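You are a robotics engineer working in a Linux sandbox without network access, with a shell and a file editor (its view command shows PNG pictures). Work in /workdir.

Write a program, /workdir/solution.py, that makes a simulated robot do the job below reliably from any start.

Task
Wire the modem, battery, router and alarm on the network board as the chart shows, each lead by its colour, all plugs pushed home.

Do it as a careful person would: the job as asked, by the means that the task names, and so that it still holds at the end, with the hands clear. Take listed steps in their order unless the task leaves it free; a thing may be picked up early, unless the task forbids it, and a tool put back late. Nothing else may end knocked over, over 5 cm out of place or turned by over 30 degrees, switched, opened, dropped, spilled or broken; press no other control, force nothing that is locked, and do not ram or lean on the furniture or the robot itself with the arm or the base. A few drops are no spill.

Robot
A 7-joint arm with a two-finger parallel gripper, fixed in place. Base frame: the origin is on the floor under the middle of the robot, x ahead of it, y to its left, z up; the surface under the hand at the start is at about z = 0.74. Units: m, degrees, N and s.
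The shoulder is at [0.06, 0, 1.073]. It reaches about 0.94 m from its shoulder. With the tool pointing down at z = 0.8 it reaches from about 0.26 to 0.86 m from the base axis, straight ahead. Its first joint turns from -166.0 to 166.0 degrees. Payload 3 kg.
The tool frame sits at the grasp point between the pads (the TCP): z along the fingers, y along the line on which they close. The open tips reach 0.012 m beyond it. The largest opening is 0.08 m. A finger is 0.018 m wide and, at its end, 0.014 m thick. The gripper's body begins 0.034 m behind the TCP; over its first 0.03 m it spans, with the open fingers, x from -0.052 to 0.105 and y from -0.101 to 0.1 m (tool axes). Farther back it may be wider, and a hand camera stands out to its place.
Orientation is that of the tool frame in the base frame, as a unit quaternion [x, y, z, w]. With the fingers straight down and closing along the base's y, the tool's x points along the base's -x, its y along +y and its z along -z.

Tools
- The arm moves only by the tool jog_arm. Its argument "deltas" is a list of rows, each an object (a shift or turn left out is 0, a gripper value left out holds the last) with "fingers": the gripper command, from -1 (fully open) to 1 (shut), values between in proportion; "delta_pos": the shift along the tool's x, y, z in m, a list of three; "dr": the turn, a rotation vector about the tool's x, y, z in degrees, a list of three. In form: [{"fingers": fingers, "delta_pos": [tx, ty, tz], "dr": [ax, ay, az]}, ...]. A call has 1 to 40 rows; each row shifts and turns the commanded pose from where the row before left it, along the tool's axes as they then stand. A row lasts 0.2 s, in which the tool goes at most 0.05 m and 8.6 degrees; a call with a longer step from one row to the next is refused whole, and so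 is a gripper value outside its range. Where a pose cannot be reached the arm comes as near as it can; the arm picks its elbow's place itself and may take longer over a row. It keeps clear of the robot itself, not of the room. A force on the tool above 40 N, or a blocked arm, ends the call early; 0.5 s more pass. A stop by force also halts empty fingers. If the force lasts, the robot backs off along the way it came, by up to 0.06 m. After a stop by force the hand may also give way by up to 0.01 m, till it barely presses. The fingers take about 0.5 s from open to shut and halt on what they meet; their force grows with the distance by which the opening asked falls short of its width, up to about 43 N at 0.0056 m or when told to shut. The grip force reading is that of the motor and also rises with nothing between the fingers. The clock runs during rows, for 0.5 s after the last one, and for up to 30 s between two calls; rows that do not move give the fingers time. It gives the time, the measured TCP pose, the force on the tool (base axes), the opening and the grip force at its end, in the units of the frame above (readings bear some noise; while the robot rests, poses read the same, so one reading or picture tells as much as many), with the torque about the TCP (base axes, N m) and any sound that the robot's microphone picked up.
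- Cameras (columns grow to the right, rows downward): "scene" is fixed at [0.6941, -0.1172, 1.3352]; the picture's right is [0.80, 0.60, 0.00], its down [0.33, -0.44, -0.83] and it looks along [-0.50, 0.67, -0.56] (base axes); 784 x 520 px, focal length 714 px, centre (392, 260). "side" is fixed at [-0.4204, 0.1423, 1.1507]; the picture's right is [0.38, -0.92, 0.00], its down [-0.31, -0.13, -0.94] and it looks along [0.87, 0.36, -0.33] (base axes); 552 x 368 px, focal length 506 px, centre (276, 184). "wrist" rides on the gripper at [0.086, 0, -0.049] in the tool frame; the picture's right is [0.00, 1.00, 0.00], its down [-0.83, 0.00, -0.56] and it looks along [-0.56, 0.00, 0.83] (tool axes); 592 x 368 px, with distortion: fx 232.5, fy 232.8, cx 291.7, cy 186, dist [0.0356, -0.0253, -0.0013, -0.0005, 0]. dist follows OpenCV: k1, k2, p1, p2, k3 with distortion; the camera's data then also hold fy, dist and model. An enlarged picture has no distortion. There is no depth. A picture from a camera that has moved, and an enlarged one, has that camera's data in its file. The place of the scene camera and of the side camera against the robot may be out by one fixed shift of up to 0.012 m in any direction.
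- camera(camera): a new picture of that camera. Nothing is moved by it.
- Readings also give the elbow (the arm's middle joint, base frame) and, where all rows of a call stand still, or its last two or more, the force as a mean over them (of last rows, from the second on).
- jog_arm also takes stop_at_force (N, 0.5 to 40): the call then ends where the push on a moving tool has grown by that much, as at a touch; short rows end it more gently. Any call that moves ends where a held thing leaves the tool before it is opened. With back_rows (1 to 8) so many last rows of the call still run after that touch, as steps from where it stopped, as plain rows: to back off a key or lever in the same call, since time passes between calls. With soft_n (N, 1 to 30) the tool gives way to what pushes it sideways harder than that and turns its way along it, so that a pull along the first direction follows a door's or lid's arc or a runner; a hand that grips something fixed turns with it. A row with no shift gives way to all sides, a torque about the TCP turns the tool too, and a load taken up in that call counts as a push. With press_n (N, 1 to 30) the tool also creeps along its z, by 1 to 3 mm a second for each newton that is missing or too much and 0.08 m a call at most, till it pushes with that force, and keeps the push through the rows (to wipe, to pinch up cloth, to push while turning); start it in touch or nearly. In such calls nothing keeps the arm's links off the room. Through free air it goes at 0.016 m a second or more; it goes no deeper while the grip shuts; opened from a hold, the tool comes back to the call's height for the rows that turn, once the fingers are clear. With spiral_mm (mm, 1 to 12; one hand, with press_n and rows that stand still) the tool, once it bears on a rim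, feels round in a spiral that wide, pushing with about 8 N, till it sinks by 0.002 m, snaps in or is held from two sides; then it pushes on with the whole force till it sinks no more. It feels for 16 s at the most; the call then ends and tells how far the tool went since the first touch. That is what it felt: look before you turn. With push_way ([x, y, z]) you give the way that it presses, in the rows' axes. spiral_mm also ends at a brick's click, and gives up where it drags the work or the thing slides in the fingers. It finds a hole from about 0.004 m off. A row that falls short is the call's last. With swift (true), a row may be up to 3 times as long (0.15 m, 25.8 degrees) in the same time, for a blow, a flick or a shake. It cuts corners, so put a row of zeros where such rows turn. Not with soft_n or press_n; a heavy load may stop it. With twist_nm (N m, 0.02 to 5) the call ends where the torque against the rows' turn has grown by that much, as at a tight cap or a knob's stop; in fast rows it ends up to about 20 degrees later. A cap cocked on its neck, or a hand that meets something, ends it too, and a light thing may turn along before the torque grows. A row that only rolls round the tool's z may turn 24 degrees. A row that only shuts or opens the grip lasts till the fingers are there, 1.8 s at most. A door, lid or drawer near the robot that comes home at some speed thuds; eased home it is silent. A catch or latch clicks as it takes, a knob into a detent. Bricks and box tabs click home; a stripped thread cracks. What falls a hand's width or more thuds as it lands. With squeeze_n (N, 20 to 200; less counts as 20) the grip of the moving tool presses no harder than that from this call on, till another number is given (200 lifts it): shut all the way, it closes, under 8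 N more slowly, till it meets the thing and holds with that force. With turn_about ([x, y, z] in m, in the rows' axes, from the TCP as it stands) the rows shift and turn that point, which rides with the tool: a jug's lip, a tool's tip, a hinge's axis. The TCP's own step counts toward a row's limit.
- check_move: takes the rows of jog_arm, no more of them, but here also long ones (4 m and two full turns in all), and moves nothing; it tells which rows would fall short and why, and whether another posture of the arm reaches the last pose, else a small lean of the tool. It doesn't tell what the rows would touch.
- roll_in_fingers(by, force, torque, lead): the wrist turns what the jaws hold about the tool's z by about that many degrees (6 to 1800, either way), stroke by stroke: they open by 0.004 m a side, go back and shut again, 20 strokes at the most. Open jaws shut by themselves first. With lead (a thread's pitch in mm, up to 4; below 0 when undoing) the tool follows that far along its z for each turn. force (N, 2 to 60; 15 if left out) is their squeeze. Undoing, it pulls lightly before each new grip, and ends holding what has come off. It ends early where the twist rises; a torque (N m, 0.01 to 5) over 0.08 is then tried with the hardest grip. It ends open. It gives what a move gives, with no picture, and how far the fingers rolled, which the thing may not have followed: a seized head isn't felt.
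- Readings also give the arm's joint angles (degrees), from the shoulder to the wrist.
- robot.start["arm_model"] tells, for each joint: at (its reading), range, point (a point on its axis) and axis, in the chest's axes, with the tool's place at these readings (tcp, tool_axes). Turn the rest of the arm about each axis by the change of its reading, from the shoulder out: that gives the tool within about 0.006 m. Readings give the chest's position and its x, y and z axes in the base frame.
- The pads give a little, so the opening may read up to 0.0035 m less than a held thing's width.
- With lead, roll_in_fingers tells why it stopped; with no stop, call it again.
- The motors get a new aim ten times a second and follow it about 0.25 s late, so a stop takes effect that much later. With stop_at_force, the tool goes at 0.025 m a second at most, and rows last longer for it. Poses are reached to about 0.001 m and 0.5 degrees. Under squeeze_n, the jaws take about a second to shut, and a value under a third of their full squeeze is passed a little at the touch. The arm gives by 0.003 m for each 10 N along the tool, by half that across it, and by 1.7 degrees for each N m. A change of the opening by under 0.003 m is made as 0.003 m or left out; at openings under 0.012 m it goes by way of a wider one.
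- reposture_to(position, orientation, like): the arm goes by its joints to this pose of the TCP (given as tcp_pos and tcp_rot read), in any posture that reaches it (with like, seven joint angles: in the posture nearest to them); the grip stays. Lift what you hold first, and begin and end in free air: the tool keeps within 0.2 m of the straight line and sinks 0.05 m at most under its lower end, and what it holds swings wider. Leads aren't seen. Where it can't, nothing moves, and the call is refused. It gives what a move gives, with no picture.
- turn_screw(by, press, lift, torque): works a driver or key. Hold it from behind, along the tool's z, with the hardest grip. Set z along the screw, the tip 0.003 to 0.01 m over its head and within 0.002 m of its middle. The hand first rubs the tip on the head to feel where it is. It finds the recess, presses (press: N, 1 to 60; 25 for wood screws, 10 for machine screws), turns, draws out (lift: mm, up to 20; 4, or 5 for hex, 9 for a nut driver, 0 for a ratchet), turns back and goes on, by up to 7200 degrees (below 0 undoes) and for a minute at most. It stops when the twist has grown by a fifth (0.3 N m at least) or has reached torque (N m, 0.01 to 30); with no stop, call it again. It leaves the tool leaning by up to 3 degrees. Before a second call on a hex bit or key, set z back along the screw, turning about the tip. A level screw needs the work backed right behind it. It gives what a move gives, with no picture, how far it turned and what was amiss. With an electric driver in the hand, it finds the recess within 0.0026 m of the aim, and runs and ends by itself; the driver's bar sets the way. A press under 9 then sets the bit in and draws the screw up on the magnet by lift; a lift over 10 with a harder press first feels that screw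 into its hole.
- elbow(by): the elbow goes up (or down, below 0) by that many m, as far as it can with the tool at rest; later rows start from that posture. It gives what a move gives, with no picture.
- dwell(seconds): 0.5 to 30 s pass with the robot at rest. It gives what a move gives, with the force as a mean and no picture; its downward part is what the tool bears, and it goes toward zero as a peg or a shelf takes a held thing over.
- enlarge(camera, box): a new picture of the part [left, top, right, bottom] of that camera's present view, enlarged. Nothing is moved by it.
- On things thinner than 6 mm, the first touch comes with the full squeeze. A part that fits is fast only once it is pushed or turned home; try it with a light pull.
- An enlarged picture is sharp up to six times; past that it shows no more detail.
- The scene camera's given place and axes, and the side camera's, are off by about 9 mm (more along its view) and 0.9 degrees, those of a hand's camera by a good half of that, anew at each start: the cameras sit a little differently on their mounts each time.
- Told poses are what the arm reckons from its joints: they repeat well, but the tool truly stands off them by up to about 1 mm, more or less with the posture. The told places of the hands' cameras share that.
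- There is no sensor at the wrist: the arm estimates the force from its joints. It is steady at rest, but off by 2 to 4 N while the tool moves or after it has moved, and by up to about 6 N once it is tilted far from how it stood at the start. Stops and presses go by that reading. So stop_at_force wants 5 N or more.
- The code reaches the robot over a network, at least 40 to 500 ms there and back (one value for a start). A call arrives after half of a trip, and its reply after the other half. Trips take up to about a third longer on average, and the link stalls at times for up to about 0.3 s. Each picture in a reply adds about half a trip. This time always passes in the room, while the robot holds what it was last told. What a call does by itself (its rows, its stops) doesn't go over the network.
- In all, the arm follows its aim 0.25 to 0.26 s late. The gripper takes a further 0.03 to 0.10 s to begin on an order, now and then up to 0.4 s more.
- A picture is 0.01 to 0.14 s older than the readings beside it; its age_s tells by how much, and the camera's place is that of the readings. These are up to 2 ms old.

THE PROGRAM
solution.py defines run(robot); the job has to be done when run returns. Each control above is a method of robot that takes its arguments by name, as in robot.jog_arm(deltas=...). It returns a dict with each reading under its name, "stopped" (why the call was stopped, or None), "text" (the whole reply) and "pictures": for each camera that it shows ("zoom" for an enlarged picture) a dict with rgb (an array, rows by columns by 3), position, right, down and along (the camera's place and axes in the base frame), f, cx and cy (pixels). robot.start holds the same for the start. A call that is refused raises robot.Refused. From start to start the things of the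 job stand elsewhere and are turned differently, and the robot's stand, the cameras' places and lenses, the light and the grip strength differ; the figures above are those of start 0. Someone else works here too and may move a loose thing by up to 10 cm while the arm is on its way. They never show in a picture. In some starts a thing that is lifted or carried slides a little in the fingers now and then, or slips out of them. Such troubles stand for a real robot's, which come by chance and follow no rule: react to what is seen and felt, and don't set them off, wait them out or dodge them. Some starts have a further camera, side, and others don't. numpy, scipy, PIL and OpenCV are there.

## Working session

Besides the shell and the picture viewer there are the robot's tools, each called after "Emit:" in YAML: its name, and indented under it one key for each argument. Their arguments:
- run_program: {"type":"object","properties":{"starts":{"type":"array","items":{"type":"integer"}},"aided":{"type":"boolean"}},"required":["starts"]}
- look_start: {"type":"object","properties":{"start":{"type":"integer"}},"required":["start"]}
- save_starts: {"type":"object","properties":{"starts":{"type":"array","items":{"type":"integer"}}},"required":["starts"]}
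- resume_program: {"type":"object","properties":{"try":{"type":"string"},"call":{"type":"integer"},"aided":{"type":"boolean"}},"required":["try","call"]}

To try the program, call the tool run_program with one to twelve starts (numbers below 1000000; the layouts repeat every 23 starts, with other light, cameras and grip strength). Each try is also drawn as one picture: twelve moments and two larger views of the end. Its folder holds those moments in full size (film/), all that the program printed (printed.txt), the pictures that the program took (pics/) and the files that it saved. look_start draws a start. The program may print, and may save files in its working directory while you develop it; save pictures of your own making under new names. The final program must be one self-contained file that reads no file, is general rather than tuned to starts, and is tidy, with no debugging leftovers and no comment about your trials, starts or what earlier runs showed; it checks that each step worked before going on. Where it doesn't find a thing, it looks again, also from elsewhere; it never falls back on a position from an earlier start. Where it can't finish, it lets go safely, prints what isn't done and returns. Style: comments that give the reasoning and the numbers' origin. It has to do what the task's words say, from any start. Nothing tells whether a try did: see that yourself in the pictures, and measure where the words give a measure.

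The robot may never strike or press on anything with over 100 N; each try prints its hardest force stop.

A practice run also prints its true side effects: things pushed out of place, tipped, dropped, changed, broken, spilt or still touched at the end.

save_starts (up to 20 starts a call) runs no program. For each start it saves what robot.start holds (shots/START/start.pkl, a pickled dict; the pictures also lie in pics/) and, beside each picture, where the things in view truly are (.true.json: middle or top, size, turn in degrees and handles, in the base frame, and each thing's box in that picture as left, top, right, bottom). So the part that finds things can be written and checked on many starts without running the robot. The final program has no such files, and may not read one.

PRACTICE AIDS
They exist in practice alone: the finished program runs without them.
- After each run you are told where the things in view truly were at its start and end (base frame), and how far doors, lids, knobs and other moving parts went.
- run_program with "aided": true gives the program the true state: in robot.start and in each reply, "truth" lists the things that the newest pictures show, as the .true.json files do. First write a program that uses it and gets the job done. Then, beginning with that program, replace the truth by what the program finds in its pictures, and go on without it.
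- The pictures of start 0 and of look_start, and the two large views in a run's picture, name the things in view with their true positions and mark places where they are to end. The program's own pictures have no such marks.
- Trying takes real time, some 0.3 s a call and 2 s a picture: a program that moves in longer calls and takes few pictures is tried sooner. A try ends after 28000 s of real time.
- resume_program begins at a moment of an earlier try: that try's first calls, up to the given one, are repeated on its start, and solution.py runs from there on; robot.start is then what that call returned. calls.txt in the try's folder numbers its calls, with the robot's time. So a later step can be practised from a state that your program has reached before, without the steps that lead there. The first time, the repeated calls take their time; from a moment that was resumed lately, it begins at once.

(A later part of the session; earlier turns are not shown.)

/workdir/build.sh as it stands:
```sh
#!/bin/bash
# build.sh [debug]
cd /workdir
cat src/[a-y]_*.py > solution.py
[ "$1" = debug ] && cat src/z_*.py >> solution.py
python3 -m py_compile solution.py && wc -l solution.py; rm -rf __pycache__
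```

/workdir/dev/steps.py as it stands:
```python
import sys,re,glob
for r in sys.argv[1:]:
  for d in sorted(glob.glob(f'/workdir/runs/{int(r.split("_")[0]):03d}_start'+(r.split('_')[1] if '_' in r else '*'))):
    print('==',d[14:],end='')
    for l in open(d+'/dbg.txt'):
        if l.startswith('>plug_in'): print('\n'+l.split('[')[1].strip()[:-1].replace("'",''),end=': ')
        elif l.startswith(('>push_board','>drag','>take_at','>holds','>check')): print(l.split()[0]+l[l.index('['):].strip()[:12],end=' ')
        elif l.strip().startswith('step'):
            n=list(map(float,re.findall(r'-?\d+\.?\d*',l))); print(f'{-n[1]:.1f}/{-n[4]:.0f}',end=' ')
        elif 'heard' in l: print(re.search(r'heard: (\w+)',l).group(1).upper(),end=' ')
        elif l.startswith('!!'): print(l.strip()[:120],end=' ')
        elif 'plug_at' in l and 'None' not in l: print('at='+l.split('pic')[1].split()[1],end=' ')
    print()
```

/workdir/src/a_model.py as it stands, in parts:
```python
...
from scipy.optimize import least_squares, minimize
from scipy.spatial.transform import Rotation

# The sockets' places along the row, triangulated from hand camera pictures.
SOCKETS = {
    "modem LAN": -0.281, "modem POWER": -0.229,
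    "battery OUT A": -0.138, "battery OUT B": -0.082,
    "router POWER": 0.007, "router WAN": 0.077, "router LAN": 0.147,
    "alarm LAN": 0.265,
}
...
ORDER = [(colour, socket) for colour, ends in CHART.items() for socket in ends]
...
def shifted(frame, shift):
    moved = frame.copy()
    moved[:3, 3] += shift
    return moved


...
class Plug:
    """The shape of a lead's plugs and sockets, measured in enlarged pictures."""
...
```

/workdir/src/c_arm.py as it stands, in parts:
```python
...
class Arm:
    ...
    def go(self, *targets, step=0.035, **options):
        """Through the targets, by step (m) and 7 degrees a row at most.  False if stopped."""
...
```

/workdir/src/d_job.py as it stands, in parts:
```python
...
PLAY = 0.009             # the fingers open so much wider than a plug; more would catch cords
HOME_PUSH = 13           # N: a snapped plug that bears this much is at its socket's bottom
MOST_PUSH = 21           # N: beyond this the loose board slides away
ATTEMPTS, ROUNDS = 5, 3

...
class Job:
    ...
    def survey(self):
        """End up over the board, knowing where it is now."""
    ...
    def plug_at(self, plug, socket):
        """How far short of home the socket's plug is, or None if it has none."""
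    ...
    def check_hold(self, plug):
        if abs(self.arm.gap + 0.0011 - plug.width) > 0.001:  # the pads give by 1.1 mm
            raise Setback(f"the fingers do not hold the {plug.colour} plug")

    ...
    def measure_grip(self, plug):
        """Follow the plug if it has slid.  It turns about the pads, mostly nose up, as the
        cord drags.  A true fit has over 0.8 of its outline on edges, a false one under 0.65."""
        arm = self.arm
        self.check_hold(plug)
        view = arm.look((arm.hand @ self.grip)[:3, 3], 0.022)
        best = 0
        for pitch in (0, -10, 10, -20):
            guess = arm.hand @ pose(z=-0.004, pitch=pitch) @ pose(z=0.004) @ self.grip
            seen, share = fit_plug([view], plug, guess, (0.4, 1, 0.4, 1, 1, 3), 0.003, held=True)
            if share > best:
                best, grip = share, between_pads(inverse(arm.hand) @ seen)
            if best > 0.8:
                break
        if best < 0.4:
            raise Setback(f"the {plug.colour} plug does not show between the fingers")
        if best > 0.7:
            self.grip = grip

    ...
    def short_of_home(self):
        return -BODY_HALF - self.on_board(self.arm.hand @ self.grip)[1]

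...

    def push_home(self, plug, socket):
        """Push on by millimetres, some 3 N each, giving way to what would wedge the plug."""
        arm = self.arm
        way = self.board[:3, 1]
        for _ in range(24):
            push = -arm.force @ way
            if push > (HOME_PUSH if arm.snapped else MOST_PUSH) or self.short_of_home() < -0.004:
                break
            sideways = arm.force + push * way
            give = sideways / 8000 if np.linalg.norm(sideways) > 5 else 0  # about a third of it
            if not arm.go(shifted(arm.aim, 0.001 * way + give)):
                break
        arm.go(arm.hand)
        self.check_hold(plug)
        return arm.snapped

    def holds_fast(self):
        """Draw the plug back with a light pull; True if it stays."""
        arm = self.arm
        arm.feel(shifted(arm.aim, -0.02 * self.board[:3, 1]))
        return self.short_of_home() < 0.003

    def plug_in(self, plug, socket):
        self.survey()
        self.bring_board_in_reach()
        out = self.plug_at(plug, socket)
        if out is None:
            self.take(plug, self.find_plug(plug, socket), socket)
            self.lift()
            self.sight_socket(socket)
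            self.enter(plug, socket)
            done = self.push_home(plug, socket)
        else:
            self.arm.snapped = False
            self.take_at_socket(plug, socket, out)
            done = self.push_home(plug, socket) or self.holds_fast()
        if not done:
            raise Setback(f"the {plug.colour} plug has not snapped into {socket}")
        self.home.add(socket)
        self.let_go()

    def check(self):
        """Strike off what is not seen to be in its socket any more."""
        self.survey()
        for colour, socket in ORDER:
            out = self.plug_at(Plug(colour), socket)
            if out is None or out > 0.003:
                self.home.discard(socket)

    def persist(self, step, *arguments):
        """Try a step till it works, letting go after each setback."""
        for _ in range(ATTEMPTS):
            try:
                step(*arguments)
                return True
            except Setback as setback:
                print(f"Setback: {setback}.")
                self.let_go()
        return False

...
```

```bash
cd /workdir && python3 dev/steps.py 9 | cut -c1-420; grep -h "sockets pic\[3" runs/009*/dbg.txt | cut -c1-200
```

```text
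== 009_start1
black, modem POWER: 4.3/5 4.2/9 4.2/12 2.3/9 SNAP 1.4/8 0.3/9 0.2/12 0.3/15 0.2/5 
black, battery OUT A: 4.2/4 4.2/7 4.1/10 2.2/10 1.7/10 SNAP 1.0/10 0.0/10 -0.1/14 -0.1/2 
white, battery OUT B: 3.6/4 3.6/7 3.5/10 1.6/8 1.1/8 SNAP -0.4/9 -0.5/11 -0.6/15 -0.6/2 
white, router POWER: 3.4/6 3.3/9 3.3/13 1.6/10 SNAP 0.8/10 -0.3/10 -0.5/12 -0.6/15 -0.6/6 
red, modem LAN: 4.1/5 4.1/8 4.1/11 3.9/15 3.5/16 2.4/14 0.9/15 0.4/16 -0.5/16 -1.6/15 -2.3/15 -3.1/15 SNAP -4.9/13 -4.9/1 
red, router WAN: 5.2/5 5.2/8 5.1/11 4.4/12 4.2/14 1.7/9 SNAP 1.2/9 0.4/9 -0.1/12 -0.1/13 -0.1/2 
blue, alarm LAN: 1.4/4 1.5/7 1.5/11 1.5/10 1.3/13 -1.5/10 -1.6/10 SNAP -3.1/10 -3.5/11 -3.5/13 -3.5/4 
blue, router LAN: 3.1/3 3.0/6 3.1/9 3.1/9 0.9/10 SNAP -0.1/12 -1.2/11 -1.4/12 -1.5/16 -1.5/3 >check[] at=-0.1 at=-0.3 at=-0.5 at=-0.5 at=0.2 at=-0.7 at=-1.1 at=-1.0 
== 009_start5
black, modem POWER: >push_board[1, 0.04] >push_board[1, np.float 3.4/5 3.4/7 3.2/11 0.9/7 SNAP -0.1/7 -0.9/7 -1.3/9 -1.4/11 -2.0/14 -2.0/2 
black, battery OUT A: 1.1/4 1.1/4 SNAP 0.6/7 -0.2/8 -0.7/10 -1.1/15 -1.1/0 
white, battery OUT B: 2.6/5 2.5/9 2.5/9 0.8/8 SNAP -0.2/8 -1.3/8 -1.5/10 -1.6/15 -1.6/4 
white, router POWER: 2.9/3 2.9/4 2.9/7 2.7/10 SNAP 0.1/5 0.0/5 -0.8/7 -0.8/10 -0.9/15 -0.8/-2 
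red, modem LAN: 3.1/3 3.2/8 3.0/10 2.9/11 SNAP 0.1/6 -0.7/6 -1.0/8 -1.0/11 -1.8/11 -3.1/9 -4.6/9 -4.6/-1 
red, router WAN: 2.2/5 2.2/5 1.9/8 1.7/8 SNAP 0.3/8 0.0/9 -0.1/12 -0.1/15 -0.1/0 
blue, alarm LAN: SNAP -2.4/4 -2.4/4 -2.8/8 -2.8/9 -3.8/11 -3.8/10 -5.0/10 -5.0/0 
blue, router LAN: 3.3/4 3.3/8 3.3/9 2.8/12 2.7/12 SNAP -0.6/6 -1.1/7 -1.3/9 -1.4/12 -2.1/14 -2.1/0 >push_board[-1, 0.04] >push_board[-1, np.floa >check[] at=1.8 at=1.5 at=1.2 at=1.0 at=2.0 at=0.6 at=-0.3 at=0.2 
== 009_start6
black, modem POWER: 4.7/4 4.7/8 4.7/8 4.3/12 4.2/12 SNAP 1.1/8 0.2/9 0.1/13 0.1/15 0.1/2 
black, battery OUT A: SNAP 0.8/4 0.8/4 0.5/7 -0.3/8 -0.4/10 -0.4/12 -0.4/16 -0.4/0 
white, battery OUT B: 3.8/4 3.8/6 3.8/8 3.6/11 1.2/7 SNAP 0.5/6 -0.2/6 -0.3/8 -0.3/12 -0.4/17 -0.3/-0 
white, router POWER: 4.7/3 4.6/7 4.6/7 4.3/10 1.7/9 SNAP 0.6/8 0.1/9 0.1/12 0.2/16 0.1/4 
red, modem LAN: 4.3/4 4.3/4 4.2/7 3.7/9 3.2/11 SNAP 0.7/7 -0.0/8 -1.0/10 -1.0/14 -1.1/1 
red, router WAN: 3.6/6 3.5/9 3.5/9 3.1/12 2.7/14 2.8/14 SNAP -0.9/8 -1.4/8 -1.2/14 -1.1/1 
blue, alarm LAN: 3.2/3 3.2/3 3.1/7 2.6/10 2.3/12 2.2/10 1.7/14 SNAP -2.0/8 -2.5/10 -2.5/11 -2.5/15 -2.5/2 
blue, router LAN: 3.5/5 3.4/9 3.4/8 3.5/12 0.7/8 SNAP -0.6/6 -0.7/8 -0.8/13 -0.9/15 -0.9/1 >check[] at=2.1 at=1.6 at=1.0 at=0.3 at=2.2 at=-0.3 at=-1.4 at=-0.8 
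== 009_start8
black, modem POWER: >push_board[1, np.float 1.1/6 1.1/9 1.2/13 -0.3/10 -1.3/10 SNAP -2.1/10 -2.8/13 -2.8/14 -2.8/2 
black, battery OUT A: 3.7/5 3.6/8 3.6/11 3.3/14 SNAP 0.5/9 -0.2/9 -0.7/10 -0.7/13 -0.7/16 -0.6/4 
white, battery OUT B: 3.0/6 3.0/9 2.8/13 2.6/15 SNAP -0.4/10 -0.9/11 -1.2/12 -1.2/16 -1.2/4 
white, router POWER: 3.0/2 3.0/5 3.0/8 3.0/11 2.9/14 SNAP 0.2/10 -1.0/12 -1.0/15 -1.0/3 
red, modem LAN: 3.4/7 3.3/10 3.3/13 2.9/15 1.1/10 SNAP -0.1/10 -1.3/10 -1.3/9 -1.4/13 -2.7/12 -4.1/14 -4.1/4 
red, router WAN: 2.8/7 2.8/10 2.7/13 2.5/14 2.3/15 SNAP -0.5/11 -1.2/11 -1.7/13 -1.6/3 
blue, alarm LAN: 0.5/5 0.6/8 0.6/11 -0.5/10 SNAP -2.0/10 -2.4/11 -3.2/13 -3.5/15 -3.5/4 
blue, router LAN: 3.3/6 3.3/9 3.2/12 2.9/14 2.6/15 2.5/16 SNAP -0.4/12 -1.6/12 -1.6/14 -1.6/5 >push_board[-1, np.floa >check[] at=3.6 at=3.3 at=2.8 at=2.3 at=3.7 at=1.7 at=0.5 at=1.3 
black, modem POWER: at=3.7 >take_at_socket['black', 'm 3.7/4 3.7/8 3.6/11 3.6/14 2.5/13 1.9/14 0.9/16 -0.4/16 -1.2/15 -2.0/16 -3.6/24 -3.8/7 >holds_fast[] -1.3/6 
black, battery OUT A: at=3.2 >take_at_socket['black', 'b 3.2/7 3.1/10 3.0/12 3.1/15 2.8/17 1.4/16 0.9/17 0.8/18 -1.3/19 -1.3/19 -3.9/16 -4.4/18 -4.2/5 >holds_fast[] -2.3/7 
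red, modem LAN: at=2.7 >take_at_socket['red', 'mod 2.7/7 2.6/9 2.5/12 2.5/14 0.9/13 -0.2/12 -0.7/13 -1.9/14 -2.5/16 -3.2/18 -4.9/15 -4.8/4 >holds_fast[] -3.4/6 >check[] at=4.4 at=4.3 at=2.5 at=2.4 at=4.0 at=2.1 at=1.9 at=2.1 
black, modem POWER: at=4.5 >take_at_socket['black', 'm 4.6/6 4.6/9 3.3/9 2.5/10 2.6/11 2.5/14 2.5/17 1.6/15 -0.0/15 -0.1/16 -1.0/16 -2.2/17 -3.3/17 -4.5/17 -4.6/4 >holds_fast[] -2.4/4 
black, battery OUT A: at=4.3 >take_at_socket['black', 'b 4.3/4 4.2/6 3.8/9 2.8/10 2.8/13 2.7/15 2.7/17 1.3/16 1.3/16 0.5/20 -1.0/18 -2.0/18 -3.8/20 -3.9/20 -5.8/18 -5.7/9 >holds_fast[] -3.2/6 
red, modem LAN: at=4.1 >take_at_socket['red', 'mod 4.1/5 4.0/7 4.1/9 3.5/10 2.6/11 2.5/15 1.5/16 0.4/14 -0.5/15 -1.1/15 -1.9/15 -3.5/17 -3.9/14 -4.8/14 -4.8/4 >holds_fast[] -3.4/5 >check[] at=-2.3 at=-1.0 at=-2.3 at=-1.2 at=-3.6 at=-0.7 at=1.8 at=0.3 
   sockets pic[3, 4, 5, 6, 7, 8, 9, 10, 11] n=28 [334.5 644.  749.8  -0.8] d=[ 9.1 -1.6 -2.2 -0.3] miss 0.37 [-4.8 -1.9 -0.7  0.2 -0.4 -0.4]
   sockets pic[3, 4, 5, 6, 7, 8, 9, 10, 11] n=29 [334.6 643.9 749.9  -0.8] d=[ 0.  -0.1  0.  -0. ] miss 0.41 [-5.1 -1.9 -0.6  0.2 -0.4 -0.3]
   sockets pic[37] n=2 [334.4 644.1 749.9  -0.6] d=[ 0.3 -1.4  0.   0. ] miss 0.07 ['battery OUT B', 'router POWER']
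   sockets pic[3, 4, 5, 6, 7, 8, 9, 10, 11] n=28 [348.3 680.2 751.7   0.4] d=[ 6.8 -2.6 -0.3  0.2] miss 0.25 [-3.3 -1.9 -1.7 -0.1 -0.1 -0.5]
   sockets pic[3, 4, 5, 6, 7, 8, 9, 10, 11] n=29 [348.3 680.1 751.8   0.4] d=[ 0.  -0.1  0.1 -0. ] miss 0.25 [-3.5 -1.9 -1.8 -0.1 -0.1 -0.4]
   sockets pic[32] n=1 [313.5 676.  751.8  -4.8] d=[ 0.1  0.5  0.  -0. ] miss 0.00 ['battery OUT A']
   sockets pic[3, 4, 5, 6, 7, 8, 9, 10, 11] n=25 [248.3 594.2 751.3   1.7] d=[-11.9   5.7  -0.7  -0.5] miss 0.24 [ 6.   3.3 10.   0.5 -0.4  0.7]
   sockets pic[3, 4, 5, 6, 7, 8, 9, 10, 11] n=27 [248.1 594.3 751.3   1.7] d=[-0.2  0.1  0.1  0. ] miss 0.22 [ 6.2  3.4 10.   0.4 -0.4  0.7]
   sockets pic[37] n=1 [247.9 595.  751.3   1.8] d=[ 0.4 -0.4  0.   0. ] miss 0.00 ['battery OUT B']
   sockets pic[3, 4, 5, 6, 7, 8, 9, 10, 11] n=25 [340.9 627.9 752.1   3.3] d=[ 4.3 -8.8  0.1  0.3] miss 0.41 [-1.4  0.1  0.1 -0.1  0.7 -0.3]
   sockets pic[3, 4, 5, 6, 7, 8, 9, 10, 11] n=28 [340.7 627.9 751.9   3.3] d=[-0.2 -0.  -0.2  0. ] miss 0.37 [-1.2 -0.1  0.3 -0.1  0.7 -0.3]
   sockets pic[38] n=2 [328.6 626.6 751.9   1.2] d=[ 0.6 -0.3  0.  -0.4] miss 0.05 ['battery OUT B', 'router POWER']
```

```bash
cd /workdir && for s in 1 5 6 8; do echo == $s; grep -E "fit pic\[[0-9]+, [0-9]+\]|held=True" runs/009_start$s/dbg.txt | sed -E 's/ +/ /g; s/ fit pic//; s/\[ /[/g' | sed -E 's/(held=[A-Za-z]+) \[[^]]*\]/\1/' | cut -c1-150 | head -24; done
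```

```text
== 1
[17, 18] held=False d=[-0.1 1. 0.9 -5.3 6.2 4.8] q=0.98 ERR [0.4 -0.3 -0.9] dh 0.0 tilt 90 guessERR [0.6 -1.3 -1.7]
[20] held=True d=[-0.1 0.4 -0.1 0.2 0. -5.4] q=0.81 ERR [-0.2 -0.1 -0.9] dh 0.6 tilt 98 guessERR [-0.1 -0.6 -0.9]
[21] held=True d=[0.2 0.3 -0.2 0.2 0.2 -0.1] q=0.87 ERR [-0.5 -0.3 -0.5] dh 0.2 tilt 92 guessERR [-0.7 -0.6 -0.3]
[26, 27] held=False d=[-0.1 -1.9 1.8 0.5 -9.8 0.2] q=0.85 ERR [-0.3 -0. -1.2] dh 0.8 tilt 86 guessERR [-0.1 2.2 -2.7]
[29] held=True d=[1.1 0.5 1.1 -0. 0.7 0.9] q=0.94 ERR [0.2 0.6 -0.8] dh 0.5 tilt 89 guessERR [-0.9 0.1 -1.9]
[30] held=True d=[0.4 0.4 -0.2 -0. 0.6 0.1] q=0.94 ERR [0.9 0.4 -1.1] dh 0.5 tilt 90 guessERR [0.5 -0.1 -0.9]
[35, 36] held=False d=[-0.3 1.6 1.4 1.2 -2.8 -1. ] q=0.86 ERR [0.8 1. -0. ] dh 0.2 tilt 90 guessERR [1.1 -0.6 -1.6]
[38] held=True d=[-0.4 0.4 -0.5 0.6 -0.4 -1.6] q=0.92 ERR [0.5 0.7 -0.6] dh -0.2 tilt 91 guessERR [0.9 0.3 -0.2]
[39] held=True d=[-0. 0.1 -0. 0.4 -0.2 0.2] q=0.95 ERR [0.2 0.7 -0.8] dh -0.3 tilt 89 guessERR [0.2 0.6 -0.8]
[44, 45] held=False d=[0.2 -0.4 0.5 -2.3 -0.8 -2.5] q=0.97 ERR [-0.5 0.5 -1.5] dh -0.2 tilt 90 guessERR [-0.8 0.9 -2. ]
[47] held=True d=[0.9 0.3 0.4 -0.3 -0.5 -2. ] q=0.94 ERR [0.4 -0.2 -1.5] dh 0.1 tilt 90 guessERR [-0.5 -0.5 -1.8]
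[48] held=True d=[0.2 0.3 -0.3 -0.2 -0.5 0.2] q=0.98 ERR [1. 0.1 -1.7] dh 0.2 tilt 88 guessERR [0.7 -0.2 -1.4]
[53, 54] held=False d=[-0.1 0.7 0.6 -0.5 0.1 0.7] q=0.99 ERR [0.5 0.1 -0.3] dh -0.2 tilt 90 guessERR [0.6 -0.6 -0.9]
[56] held=True d=[-0.2 0.2 0.3 0.3 0.3 -0.6] q=0.88 ERR [0.6 0.2 -0.7] dh 0.0 tilt 90 guessERR [0.7 0. -1.1]
[57] held=True d=[-0.2 0.3 0. 0.3 0.3 0.1] q=0.88 ERR [0.4 0.9 -0.6] dh -0.0 tilt 90 guessERR [0.6 0.6 -0.6]
[62, 63] held=False d=[0. -0.2 0.2 -0.1 -1.8 -0.2] q=0.85 ERR [-0.3 0.7 -1.6] dh -0.4 tilt 90 guessERR [-0.3 0.9 -1.9]
[65] held=True d=[0.4 0.4 1.9 -0.6 0.7 -1.7] q=0.90 ERR [0.6 0.9 -0.6] dh -0.3 tilt 92 guessERR [0.2 0.4 -2.6]
[66] held=True d=[-0.3 0.2 -1.7 -0.2 0.2 -1. ] q=0.91 ERR [-0.4 0.8 -0.4] dh 0.1 tilt 91 guessERR [-0.1 0.6 1.3]
[71, 72] held=False d=[0.1 -0. 0.1 -0.2 1. -0.5] q=0.92 ERR [-0.6 -0.1 -0.9] dh -0.4 tilt 90 guessERR [-0.7 -0. -1. ]
[74] held=True d=[0.4 0.2 0.4 -0.1 0. 1.1] q=0.89 ERR [-0.6 0.3 -1.5] dh 0.3 tilt 89 guessERR [-0.9 0.1 -1.9]
[75] held=True d=[0.2 0.2 0.2 -0.1 -0. -0. ] q=0.99 ERR [-0.1 0.4 -0.6] dh 0.4 tilt 90 guessERR [-0.3 0.3 -0.8]
[80, 81] held=False d=[-0.1 0.6 0.4 -0.8 -2.9 1. ] q=0.96 ERR [0.8 0.1 -0.6] dh 0.2 tilt 90 guessERR [0.9 -0.4 -1. ]
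[83] held=True d=[-0.1 0.2 0.2 0.5 0.4 -1. ] q=0.90 ERR [0.8 -0. -1.4] dh 0.5 tilt 90 guessERR [0.9 -0.3 -1.5]
[84] held=True d=[-0.1 0.1 -0.2 0.5 0.4 0.1] q=0.90 ERR [0.9 0.1 -1. ] dh 0.4 tilt 90 guessERR [1. -0. -0.9]
== 5
[21, 22] held=False d=[0. 1.9 2.2 -2.7 6.9 3. ] q=0.99 ERR [-0. 1.3 0.8] dh -0.6 tilt 90 guessERR [0.1 -0.8 -1.1]
[24] held=True d=[0.1 0.4 -0.3 0.5 -0.3 0.5] q=0.84 ERR [0.3 -0.6 0.8] dh -0.2 tilt 90 guessERR [0.1 -1.1 1.1]
[25] held=True d=[0.3 0.4 -0. 0.4 -0.7 -0.2] q=0.87 ERR [0.4 -0. 0. ] dh -0.2 tilt 91 guessERR [0.1 -0.4 0.1]
[30, 31] held=False d=[-0.2 -2.1 1.9 0.8 -3.7 0.7] q=0.93 ERR [-0.1 -0.7 0.3] dh 0.3 tilt 86 guessERR [0.2 1.5 -1.5]
[33] held=True d=[0.6 0.7 1. -0. 0.1 0.8] q=0.77 ERR [-0.9 -0.3 0.5] dh 0.3 tilt 90 guessERR [-1.4 -1. -0.5]
[33] held=True d=[0.4 0.8 0.3 -0.1 -0. 10.3] q=0.76 ERR [-0.2 -0.3 0.3] dh 0.3 tilt 90 guessERR [-0.6 -1. -0.1]
[33] held=True d=[0.4 0.6 1.8 0. 0.1 -8.3] q=0.77 ERR [-1.7 -0.4 0.9] dh 0.4 tilt 90 guessERR [-2.3 -1. -0.8]
[33] held=True d=[-0. 0.8 -0.5 -0.2 0.2 19.8] q=0.76 ERR [0.2 -0.3 0. ] dh 0.2 tilt 90 guessERR [0.1 -1. 0.5]
[34] held=True d=[0.3 0.5 0.2 0.1 -0.6 0.3] q=0.85 ERR [0.3 0.4 1.1] dh 0.5 tilt 91 guessERR [0. -0.1 1. ]
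[39, 40] held=False d=[-0.1 0.8 0.8 1.9 -0.4 -1.9] q=0.99 ERR [-0.3 1.4 1.1] dh -0.4 tilt 90 guessERR [-0.2 0.6 0.2]
[42] held=True d=[0.4 0.3 -0.1 0.4 -0.3 -1.2] q=0.98 ERR [-0.3 -0. 0.1] dh -0.3 tilt 90 guessERR [-0.7 -0.3 0.3]
[43] held=True d=[0.3 0.5 0. 0.4 -0.6 -0.4] q=1.00 ERR [1.1 0.1 0.5] dh -0.5 tilt 89 guessERR [0.7 -0.4 0.5]
[48, 49] held=False d=[0.3 -1.1 1.3 -4.2 -2.7 -4.5] q=0.86 ERR [0.7 -0.6 0.5] dh -0.1 tilt 90 guessERR [0.2 0.6 -0.7]
[51] held=True d=[0.5 0.4 0.4 -0.3 -0.4 -2.9] q=0.94 ERR [0.1 -0.6 -0.2] dh -0.1 tilt 91 guessERR [-0.5 -1.1 -0.6]
[52] held=True d=[0.1 0.5 -0.2 -0.4 -0.4 -0. ] q=0.97 ERR [1. 0.4 -0. ] dh -0.3 tilt 88 guessERR [0.8 -0.1 0.1]
[57, 58] held=False d=[0. 1.2 1.1 -0. -1.1 0. ] q=0.92 ERR [-0.4 1.4 1.8] dh 0.2 tilt 90 guessERR [-0.4 0.3 0.6]
[60] held=True d=[0. 0.3 -0.3 0.4 -0.1 -0.3] q=0.90 ERR [-0.6 0.7 0.5] dh -0.5 tilt 90 guessERR [-0.6 0.4 0.8]
[61] held=True d=[0.1 0.3 -0.1 0.4 -0.2 -0.1] q=0.90 ERR [-0.6 0.2 0.5] dh -0.5 tilt 90 guessERR [-0.7 -0.1 0.6]
[66, 67] held=False d=[-0.4 -1.6 1.5 0.6 2.3 0.9] q=0.98 ERR [-0.5 -0.4 2.2] dh 0.4 tilt 90 guessERR [-0.1 1.1 0.8]
[69] held=True d=[0.2 0.4 -1. -0.3 -0. -0.4] q=0.89 ERR [-1.2 0.5 1.1] dh 0.0 tilt 91 guessERR [-1.5 0.2 2.1]
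[70] held=True d=[0.3 0.5 0.1 -0.2 -0. -0.4] q=0.90 ERR [-0.3 0.6 0.1] dh 0.0 tilt 90 guessERR [-0.6 0.1 0.1]
[75, 76] held=False d=[0.1 -0.6 0.6 -0.2 1. -0.4] q=0.93 ERR [-0.1 -0.3 1.1] dh -0.1 tilt 90 guessERR [-0.2 0.3 0.5]
[78] held=True d=[-0.1 0.3 0.3 -0.3 -0.2 0.9] q=0.86 ERR [-0.8 0.7 1. ] dh -0.1 tilt 89 guessERR [-0.8 0.4 0.7]
[79] held=True d=[-0. 0.5 0. -0.4 0. -0.3] q=0.90 ERR [-0.7 0. 0.5] dh -0.2 tilt 90 guessERR [-0.6 -0.4 0.5]
== 6
[17, 18] held=False d=[0.2 -0.4 -0.2 -6.1 -4.1 5.6] q=0.97 ERR [0.2 -0.3 -0. ] dh 0.1 tilt 90 guessERR [-0.1 0.1 0.2]
[20] held=True d=[0.7 -0.4 0.3 -0.4 0.1 0.2] q=0.69 ERR [0.6 -0.5 0.5] dh -0.5 tilt 91 guessERR [-0.1 -0.1 0.3]
[20] held=True d=[0.4 -0.5 -0.6 -0.3 0.1 9.4] q=0.69 ERR [1.2 -0.6 0.2] dh -0.4 tilt 91 guessERR [0.7 -0.1 0.7]
[20] held=True d=[0.8 -0.3 1.1 -0.3 0.4 -9.1] q=0.69 ERR [0. -0.4 0.9] dh -0.5 tilt 91 guessERR [-0.9 -0.1 -0.1]
[20] held=True d=[1. -1.5 0.6 -2.1 0.4 5.9] q=0.38 ERR [2.6 -1.5 1.6] dh -2.0 tilt 91 guessERR [1.6 -0. 0.9]
[21] held=True d=[0.7 -0.6 0.2 -0.9 1.2 0.2] q=0.79 ERR [1.1 -1.4 0.3] dh -1.0 tilt 91 guessERR [0.4 -0.8 0.1]
[21] held=True d=[0.5 -0.6 -0.7 -1. 1.2 9.2] q=0.80 ERR [1.7 -1.4 -0.1] dh -0.9 tilt 91 guessERR [1.2 -0.8 0.5]
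[21] held=True d=[0.8 -0.5 1. -0.6 1.7 -9.1] q=0.82 ERR [0.5 -1.3 0.6] dh -1.1 tilt 91 guessERR [-0.4 -0.8 -0.2]
[26, 27] held=False d=[-0.4 -2.1 1.8 0.9 -5.1 1. ] q=0.98 ERR [-0.2 0.3 0.2] dh 0.2 tilt 86 guessERR [0.2 2.6 -1.4]
[29] held=True d=[0.7 0. -0.4 -0.6 0.9 -0.4] q=0.73 ERR [0.7 -0. -0.3] dh -0.1 tilt 91 guessERR [-0.1 -0. 0.1]
[29] held=True d=[0.2 -0. -1.2 -0.7 0.8 9. ] q=0.73 ERR [1.2 -0. -0.6] dh 0.0 tilt 91 guessERR [0.8 -0. 0.6]
[29] held=True d=[0.9 0.1 0.5 -0.5 0.9 -9.5] q=0.73 ERR [-0.1 0.1 0.1] dh -0.1 tilt 91 guessERR [-1. -0. -0.2]
[29] held=True d=[1.3 -0.6 1.4 -0.7 0. -1.4] q=0.45 ERR [3.3 -0.6 1.9] dh -0.1 tilt 91 guessERR [1.9 0. 0.5]
[30] held=True d=[0.6 -0.4 -0.5 -1.1 1.5 -0.4] q=0.87 ERR [1.6 -0.6 -0.6] dh -0.5 tilt 91 guessERR [1. -0.2 -0.1]
[35, 36] held=False d=[0. 0.1 0.1 0.2 -2.4 -0.4] q=0.99 ERR [0.3 -0.2 0.2] dh -0.3 tilt 90 guessERR [0.3 -0.3 0. ]
[38] held=True d=[0.3 -0.1 0.2 0.2 -0.4 -4.6] q=0.85 ERR [-0.2 0.1 0.8] dh 0.0 tilt 94 guessERR [-0.6 0.2 0.6]
[39] held=True d=[0.4 -0.4 -0.2 -0.1 -0.2 -0.3] q=0.87 ERR [0.7 -0.4 -0.6] dh -0.2 tilt 89 guessERR [0.3 -0. -0.4]
[44, 45] held=False d=[-0.4 -1. 0.9 -2. 0.2 -1.6] q=0.95 ERR [-0.1 -0.3 0.6] dh 0.2 tilt 90 guessERR [0.2 0.7 -0.3]
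[47] held=True d=[0.3 -0.1 -0.4 -0.5 0. -1.5] q=0.79 ERR [0.3 0. 0.1] dh 0.2 tilt 91 guessERR [-0. 0.2 0.4]
[47] held=True d=[-0.2 -0.2 -0.9 -0.5 -0. 8.1] q=0.80 ERR [0.6 -0. -0.1] dh 0.3 tilt 91 guessERR [0.7 0.2 0.8]
[47] held=True d=[0.5 -0. 0.3 -0.5 0.1 -10.7] q=0.80 ERR [-0.3 0.1 0.4] dh 0.2 tilt 91 guessERR [-0.8 0.1 0.2]
[48] held=True d=[0.6 -0.2 -0.2 -0.6 -0.1 -0.7] q=0.87 ERR [-0.3 -0.7 0.8] dh 0.2 tilt 90 guessERR [-1. -0.5 1.1]
[53, 54] held=False d=[0.1 0.6 0.7 0.4 2.4 -0.6] q=0.93 ERR [-0.2 0.1 0.6] dh 0.4 tilt 90 guessERR [-0.3 -0.5 -0.1]
[56] held=True d=[0.4 -0.3 0. -0.3 -0.1 0.7] q=0.87 ERR [-0. -0.4 0.8] dh -0.6 tilt 89 guessERR [-0.4 -0.1 0.8]
== 8
[18, 19] held=False d=[-0.3 3.3 3.2 -0.3 0.8 3.8] q=0.84 ERR [0.2 0.6 1.7] dh 0.5 tilt 90 guessERR [0.7 -2.7 -1.5]
[21] held=True d=[0.2 0.7 -0.6 0.6 -0.3 -2.8] q=0.87 ERR [0.7 -0.5 0.5] dh -0.0 tilt 95 guessERR [0.5 -1.2 1. ]
[22] held=True d=[0.3 0.4 -0.1 0.4 -0. 0.1] q=0.90 ERR [1.5 -0.1 0.2] dh 0.0 tilt 92 guessERR [1.2 -0.5 0.2]
[27, 28] held=False d=[-0.3 -2.5 2.6 -0.2 1.2 -0.2] q=0.82 ERR [-0.1 0.7 1. ] dh -1.2 tilt 86 guessERR [0.1 3.2 -1.6]
[30] held=True d=[0.7 0.5 -0.2 0.1 -0.1 -0.9] q=0.83 ERR [-0.1 0.3 1. ] dh 0.4 tilt 93 guessERR [-0.8 -0.3 1.1]
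[31] held=True d=[0.6 0.6 -0.4 0. 0.2 0. ] q=0.81 ERR [0.6 0.3 1.2] dh 0.4 tilt 92 guessERR [-0. -0.2 1.6]
[36, 37] held=False d=[-0.2 1. 1.3 -2.3 9.4 3. ] q=0.91 ERR [-0.1 0. 1.4] dh 0.4 tilt 90 guessERR [0.2 -1.1 0.4]
[39] held=True d=[0.5 0.7 -0.8 0.4 -0.1 -2.1] q=0.97 ERR [0.9 0.3 1. ] dh 0.6 tilt 91 guessERR [0.4 -0.4 1.8]
[40] held=True d=[0.5 0.6 -0.4 0.3 0.1 -0.5] q=1.00 ERR [1.3 -0.1 0.5] dh 0.5 tilt 89 guessERR [0.8 -0.7 0.9]
[45, 46] held=False d=[0.4 -1.2 1.5 -3.3 -4. -3.7] q=0.90 ERR [-0.1 0.9 1.2] dh 0.0 tilt 90 guessERR [-0.7 2.2 -0.2]
[48] held=True d=[0.7 0.5 0.1 0. -0.2 -2.6] q=0.98 ERR [1.4 0.2 0.7] dh 0.3 tilt 91 guessERR [0.6 -0.3 0.6]
[49] held=True d=[0.3 0.5 -0.4 -0. -0.1 -0.2] q=1.00 ERR [2. -0.2 0.1] dh 0.1 tilt 89 guessERR [1.7 -0.8 0.5]
[54, 55] held=False d=[-0.2 1.7 1.5 -0.8 -1. 1.2] q=0.94 ERR [-0.2 0.4 2. ] dh -0.7 tilt 90 guessERR [0. -1.3 0.4]
[57] held=True d=[0.3 0.6 -0.5 0.4 -0.1 -1.7] q=0.88 ERR [1.4 0.4 0.2] dh 0.4 tilt 92 guessERR [1.1 -0.1 0.7]
[58] held=True d=[0. 0.7 -0.2 0.4 0.1 -0.1] q=0.89 ERR [1.3 0.2 0.6] dh 0.4 tilt 90 guessERR [1.3 -0.5 0.8]
[63, 64] held=False d=[-0.6 -2.1 2.1 0.7 -0.3 1.1] q=0.96 ERR [0. -0.2 3.1] dh 0.9 tilt 90 guessERR [0.7 1.9 1.1]
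[66] held=True d=[0.4 0.7 -1.6 -0.1 -0.1 -0.6] q=0.90 ERR [0.6 -0.3 0.6] dh -0.0 tilt 91 guessERR [0.2 -0.9 2.2]
[67] held=True d=[0.5 0.6 -0.1 -0.1 -0.1 -0.5] q=0.89 ERR [0.3 0.3 0.3] dh 0.1 tilt 90 guessERR [-0.2 -0.3 0.4]
[72, 73] held=False d=[0.1 -1.3 1.2 -0.6 -0.4 -0.9] q=0.89 ERR [0.4 0.5 1.8] dh -0.6 tilt 90 guessERR [0.2 1.8 0.5]
[75] held=True d=[0.5 0.5 0.1 -0.1 -0. -0.4] q=0.88 ERR [0.1 0.7 1.4] dh -0.0 tilt 91 guessERR [-0.4 0.2 1.3]
[76] held=True d=[0.1 0.7 -0.1 0. 0. -0.3] q=0.88 ERR [0.1 0.1 1.2] dh 0.0 tilt 90 guessERR [0. -0.6 1.3]
[81, 82] held=False d=[-0.2 1.6 1.6 -1.8 0.9 2.2] q=0.88 ERR [-0.4 0.5 2.4] dh -0.2 tilt 90 guessERR [-0. -1. 0.9]
[84] held=True d=[0.6 0.5 -0.9 0.1 0.1 -0. ] q=0.89 ERR [0.4 -0.1 0.8] dh 0.5 tilt 90 guessERR [-0.2 -0.6 1.7]
[85] held=True d=[0.3 0.6 -0.2 0.2 -0. -0.2] q=0.90 ERR [0. -0.3 0.7] dh 0.5 tilt 90 guessERR [-0.2 -0.8 0.8]
```

```bash
cd /workdir && python3 - <<'E'
p='/workdir/src/d_job.py'; s=open(p).read()
old=s[s.index("    def push_home(self, plug, socket):"):s.index("    def holds_fast")]
new='''    def push_on(self, millimetres, most, till_snap):
        """Push by millimetres, some 3 N each, giving way to what would wedge the plug."""
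        arm = self.arm
        way = self.board[:3, 1]
        for _ in range(millimetres):
            push = -arm.force @ way
            if push > most or (till_snap and arm.snapped):
                return
            sideways = arm.force + push * way
            give = sideways / 8000 if np.linalg.norm(sideways) > 5 else 0  # about a third of it
            if not arm.go(shifted(arm.aim, 0.001 * way + give)):
                return

    def push_home(self, plug):
        """True if the plug snaps in.  That takes about 12 N, which near its ends is all that the
        loose board bears, so the way is limited too.  The snap comes 1 mm before the bottom."""
        arm = self.arm
        self.push_on(round(self.short_of_home() * 1000) + 13, 22, till_snap=True)
        if arm.snapped:
            self.push_on(3, 13, till_snap=False)
        arm.go(arm.hand)
        self.check_hold(plug)
        return arm.snapped

'''
s=s.replace(old,new)
s=s.replace("self.push_home(plug, socket)","self.push_home(plug)")
s=s.replace('''HOME_PUSH = 13           # N: a snapped plug that bears this much is at its socket's bottom
MOST_PUSH = 21           # N: beyond this the loose board slides away
''','')
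old=s[s.index("    def check(self):"):s.index("    def persist")]
new='''    def check(self):
        """Strike off what is not seen to be home.  From up here the board's place is only
        known to some 3 mm, so each plug is compared with the line that the others form."""
        self.survey()
        outs = {socket: self.plug_at(Plug(colour), socket) for colour, socket in ORDER}
        outs = {socket: out for socket, out in outs.items() if out is not None}
        self.home &= set(outs)
        if len(outs) > 4:
            slope, middle = siegelslopes(list(outs.values()), [SOCKETS[socket] for socket in outs])
            self.home -= {socket for socket, out in outs.items()
                          if out > middle + slope * SOCKETS[socket] + 0.002}

'''
s=s.replace(old,new)
s=s.replace("for pitch in (0, -10, 10, -20):","for pitch in (0, -15, 15):")
open(p,'w').write(s)
p='/workdir/src/a_model.py'; s=open(p).read()
s=s.replace("from scipy.spatial.transform import Rotation\n","from scipy.spatial.transform import Rotation\nfrom scipy.stats import siegelslopes\n")
open(p,'w').write(s)
E
./build.sh debug
```

```text
1129 solution.py
```

Emit:
run_program:
  starts: [2,3,4,7,9,11]
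  aided: true

```text
start 2: the program ran to its end; ended at 392 s after 325 calls; force stops 0; side effects: none; picture: runs/010_start2/film.png
truly, at the start (base frame, m): red lead middle [0.346, 0.58, 0.754]; red network plug middle [0.083, 0.564, 0.758], turned 93.0 degrees; red network plug middle [0.609, 0.595, 0.758], turned -87.0 degrees; black lead middle [0.269, 0.527, 0.754]; black power plug middle [0.132, 0.519, 0.758], turned 93.0 degrees; black power plug middle [0.405, 0.535, 0.758], turned -87.0 degrees; blue lead middle [0.411, 0.488, 0.755]; blue network plug middle [0.223, 0.476, 0.758], turned 93.0 degrees; blue network plug middle [0.599, 0.498, 0.758], turned -87.0 degrees; white lead middle [0.334, 0.435, 0.754]; white power plug middle [0.188, 0.426, 0.758], turned 93.0 degrees; white power plug middle [0.481, 0.443, 0.758], turned -87.0 degrees; network board middle [0.346, 0.575, 0.766], turned 3.0 degrees
truly, at the end (base frame, m): red lead middle [0.244, 0.498, 0.759]; red network plug middle [0.062, 0.594, 0.773], turned 4.0 degrees; red network plug middle [0.419, 0.612, 0.773], turned 3.0 degrees; black lead middle [0.169, 0.524, 0.766]; black power plug middle [0.113, 0.595, 0.773], turned 2.0 degrees; black power plug middle [0.204, 0.599, 0.773], turned 3.0 degrees; blue lead middle [0.545, 0.518, 0.762]; blue network plug middle [0.489, 0.615, 0.773], turned 3.0 degrees; blue network plug middle [0.607, 0.621, 0.773], turned 3.0 degrees; white lead middle [0.315, 0.526, 0.762]; white power plug middle [0.26, 0.602, 0.773], turned 3.0 degrees; white power plug middle [0.349, 0.606, 0.773], turned 3.0 degrees; network board middle [0.344, 0.574, 0.766], turned 3.0 degrees
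All eight plugs are home.

start 3: the program ran to its end; ended at 454 s after 305 calls; force stops 0; side effects: none; picture: runs/010_start3/film.png
truly, at the start (base frame, m): red lead middle [0.293, 0.615, 0.754]; red network plug middle [0.03, 0.616, 0.758], turned 90.0 degrees; red network plug middle [0.557, 0.614, 0.758], turned -90.0 degrees; black lead middle [0.213, 0.567, 0.754]; black power plug middle [0.076, 0.568, 0.758], turned 90.0 degrees; black power plug middle [0.35, 0.566, 0.758], turned -90.0 degrees; blue lead middle [0.353, 0.519, 0.755]; blue network plug middle [0.164, 0.519, 0.758], turned 90.0 degrees; blue network plug middle [0.541, 0.518, 0.758], turned -90.0 degrees; white lead middle [0.273, 0.471, 0.754]; white power plug middle [0.126, 0.471, 0.758], turned 90.0 degrees; white power plug middle [0.419, 0.47, 0.758], turned -90.0 degrees
truly, at the end (base frame, m): red lead middle [0.188, 0.543, 0.759]; red network plug middle [0.012, 0.649, 0.773], turned 0.0 degrees; red network plug middle [0.37, 0.646, 0.773], turned -1.0 degrees; black lead middle [0.115, 0.573, 0.766]; black power plug middle [0.064, 0.647, 0.773], turned -1.0 degrees; black power plug middle [0.155, 0.646, 0.773], turned 0.0 degrees; blue lead middle [0.491, 0.545, 0.762]; blue network plug middle [0.44, 0.645, 0.773], turned -1.0 degrees; blue network plug middle [0.558, 0.644, 0.773], turned -1.0 degrees; white lead middle [0.261, 0.566, 0.763]; white power plug middle [0.211, 0.646, 0.773], turned -1.0 degrees; white power plug middle [0.3, 0.645, 0.773], turned -1.0 degrees; network board middle [0.293, 0.613, 0.766], turned -1.0 degrees
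All eight plugs are home.

start 4: the program ran to its end; ended at 486 s after 324 calls; force stops 0; side effects: none; picture: runs/010_start4/film.png
truly, at the start (base frame, m): red lead middle [0.377, 0.594, 0.754]; red network plug middle [0.113, 0.598, 0.758], turned 89.0 degrees; red network plug middle [0.64, 0.59, 0.758], turned -91.0 degrees; black lead middle [0.296, 0.547, 0.754]; black power plug middle [0.159, 0.549, 0.758], turned 89.0 degrees; black power plug middle [0.433, 0.545, 0.758], turned -91.0 degrees; blue lead middle [0.435, 0.497, 0.755]; blue network plug middle [0.247, 0.5, 0.758], turned 89.0 degrees; blue network plug middle [0.624, 0.495, 0.758], turned -91.0 degrees; white lead middle [0.355, 0.45, 0.754]; white power plug middle [0.208, 0.453, 0.758], turned 89.0 degrees; white power plug middle [0.501, 0.448, 0.758], turned -91.0 degrees; network board middle [0.377, 0.589, 0.766], turned -1.0 degrees
truly, at the end (base frame, m): red lead middle [0.27, 0.515, 0.759]; red network plug middle [0.096, 0.623, 0.773], turned -1.0 degrees; red network plug middle [0.454, 0.617, 0.773], turned -2.0 degrees; black lead middle [0.198, 0.546, 0.765]; black power plug middle [0.148, 0.62, 0.773], turned -2.0 degrees; black power plug middle [0.239, 0.619, 0.773], turned -1.0 degrees; blue lead middle [0.572, 0.515, 0.762]; blue network plug middle [0.524, 0.616, 0.773], turned -1.0 degrees; blue network plug middle [0.642, 0.614, 0.773], turned -1.0 degrees; white lead middle [0.345, 0.538, 0.763]; white power plug middle [0.295, 0.618, 0.773], turned -1.0 degrees; white power plug middle [0.384, 0.616, 0.773], turned 0.0 degrees; network board middle [0.376, 0.585, 0.766], turned -1.0 degrees
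All eight plugs are home.

start 7: the program ran to its end; ended at 460 s after 335 calls; force stops 1, the hardest at 40 N; side effects: none; picture: runs/010_start7/film.png
truly, at the start (base frame, m): red lead middle [0.425, 0.547, 0.754]; red network plug middle [0.162, 0.544, 0.758], turned 91.0 degrees; red network plug middle [0.689, 0.55, 0.758], turned -89.0 degrees; black lead middle [0.346, 0.498, 0.754]; black power plug middle [0.209, 0.497, 0.758], turned 91.0 degrees; black power plug middle [0.483, 0.5, 0.758], turned -89.0 degrees; blue lead middle [0.486, 0.452, 0.755]; blue network plug middle [0.298, 0.45, 0.758], turned 91.0 degrees; blue network plug middle [0.675, 0.454, 0.758], turned -89.0 degrees; white lead middle [0.407, 0.403, 0.754]; white power plug middle [0.26, 0.401, 0.758], turned 91.0 degrees; white power plug middle [0.554, 0.404, 0.758], turned -89.0 degrees
truly, at the end (base frame, m): red lead middle [0.319, 0.469, 0.759]; red network plug middle [0.142, 0.572, 0.773], turned 1.0 degrees; red network plug middle [0.499, 0.576, 0.773], turned 0.0 degrees; black lead middle [0.246, 0.498, 0.766]; black power plug middle [0.193, 0.571, 0.773], turned 0.0 degrees; black power plug middle [0.285, 0.572, 0.773], turned 1.0 degrees; blue lead middle [0.621, 0.477, 0.762]; blue network plug middle [0.57, 0.576, 0.773], turned 1.0 degrees; blue network plug middle [0.687, 0.578, 0.773], turned 1.0 degrees; white lead middle [0.392, 0.494, 0.763]; white power plug middle [0.34, 0.572, 0.773], turned 0.0 degrees; white power plug middle [0.43, 0.573, 0.773], turned 1.0 degrees; network board middle [0.423, 0.541, 0.766], turned 1.0 degrees
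All eight plugs are home.

start 9: the program ran to its end; ended at 471 s after 348 calls; force stops 4, the hardest at 40 N; side effects: none; picture: runs/010_start9/film.png
truly, at the start (base frame, m): red lead middle [0.435, 0.543, 0.754]; red network plug middle [0.172, 0.546, 0.758], turned 89.0 degrees; red network plug middle [0.699, 0.54, 0.758], turned -91.0 degrees; black lead middle [0.355, 0.496, 0.754]; black power plug middle [0.218, 0.497, 0.758], turned 89.0 degrees; black power plug middle [0.492, 0.494, 0.758], turned -91.0 degrees; blue lead middle [0.494, 0.446, 0.755]; blue network plug middle [0.306, 0.448, 0.758], turned 89.0 degrees; blue network plug middle [0.683, 0.444, 0.758], turned -91.0 degrees; white lead middle [0.414, 0.399, 0.754]; white power plug middle [0.267, 0.401, 0.758], turned 89.0 degrees; white power plug middle [0.561, 0.397, 0.758], turned -91.0 degrees
truly, at the end (base frame, m): red lead middle [0.295, 0.477, 0.759]; red network plug middle [0.128, 0.597, 0.773], turned -4.0 degrees; red network plug middle [0.485, 0.567, 0.773], turned -5.0 degrees; black lead middle [0.224, 0.513, 0.765]; black power plug middle [0.179, 0.591, 0.773], turned -6.0 degrees; black power plug middle [0.27, 0.583, 0.773], turned -5.0 degrees; blue lead middle [0.595, 0.458, 0.762]; blue network plug middle [0.554, 0.561, 0.773], turned -5.0 degrees; blue network plug middle [0.672, 0.551, 0.773], turned -5.0 degrees; white lead middle [0.37, 0.496, 0.762]; white power plug middle [0.326, 0.578, 0.773], turned -5.0 degrees; white power plug middle [0.415, 0.571, 0.773], turned -5.0 degrees; network board middle [0.405, 0.54, 0.766], turned -5.0 degrees
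All eight plugs are home.

start 11: the program ran to its end; ended at 502 s after 304 calls; force stops 0; side effects: none; picture: runs/010_start11/film.png
truly, at the start (base frame, m): red lead middle [0.325, 0.561, 0.754]; red network plug middle [0.062, 0.561, 0.758], turned 90.0 degrees; red network plug middle [0.589, 0.561, 0.758], turned -90.0 degrees; black lead middle [0.245, 0.513, 0.754]; black power plug middle [0.109, 0.513, 0.758], turned 90.0 degrees; black power plug middle [0.382, 0.513, 0.758], turned -90.0 degrees; blue lead middle [0.385, 0.465, 0.755]; blue network plug middle [0.197, 0.465, 0.758], turned 90.0 degrees; blue network plug middle [0.574, 0.465, 0.758], turned -90.0 degrees; white lead middle [0.305, 0.417, 0.754]; white power plug middle [0.159, 0.417, 0.758], turned 90.0 degrees; white power plug middle [0.452, 0.417, 0.758], turned -90.0 degrees
truly, at the end (base frame, m): red lead middle [0.222, 0.488, 0.759]; red network plug middle [0.044, 0.592, 0.773], turned 1.0 degrees; red network plug middle [0.403, 0.593, 0.773], turned 0.0 degrees; black lead middle [0.148, 0.517, 0.765]; black power plug middle [0.096, 0.591, 0.773], turned 0.0 degrees; black power plug middle [0.187, 0.591, 0.773], turned 0.0 degrees; blue lead middle [0.524, 0.493, 0.763]; blue network plug middle [0.472, 0.593, 0.774], turned -1.0 degrees; blue network plug middle [0.591, 0.593, 0.773], turned 0.0 degrees; white lead middle [0.295, 0.512, 0.763]; white power plug middle [0.243, 0.591, 0.773], turned 0.0 degrees; white power plug middle [0.332, 0.591, 0.773], turned 0.0 degrees; network board middle [0.325, 0.559, 0.766], turned 0.0 degrees
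All eight plugs are home.
```

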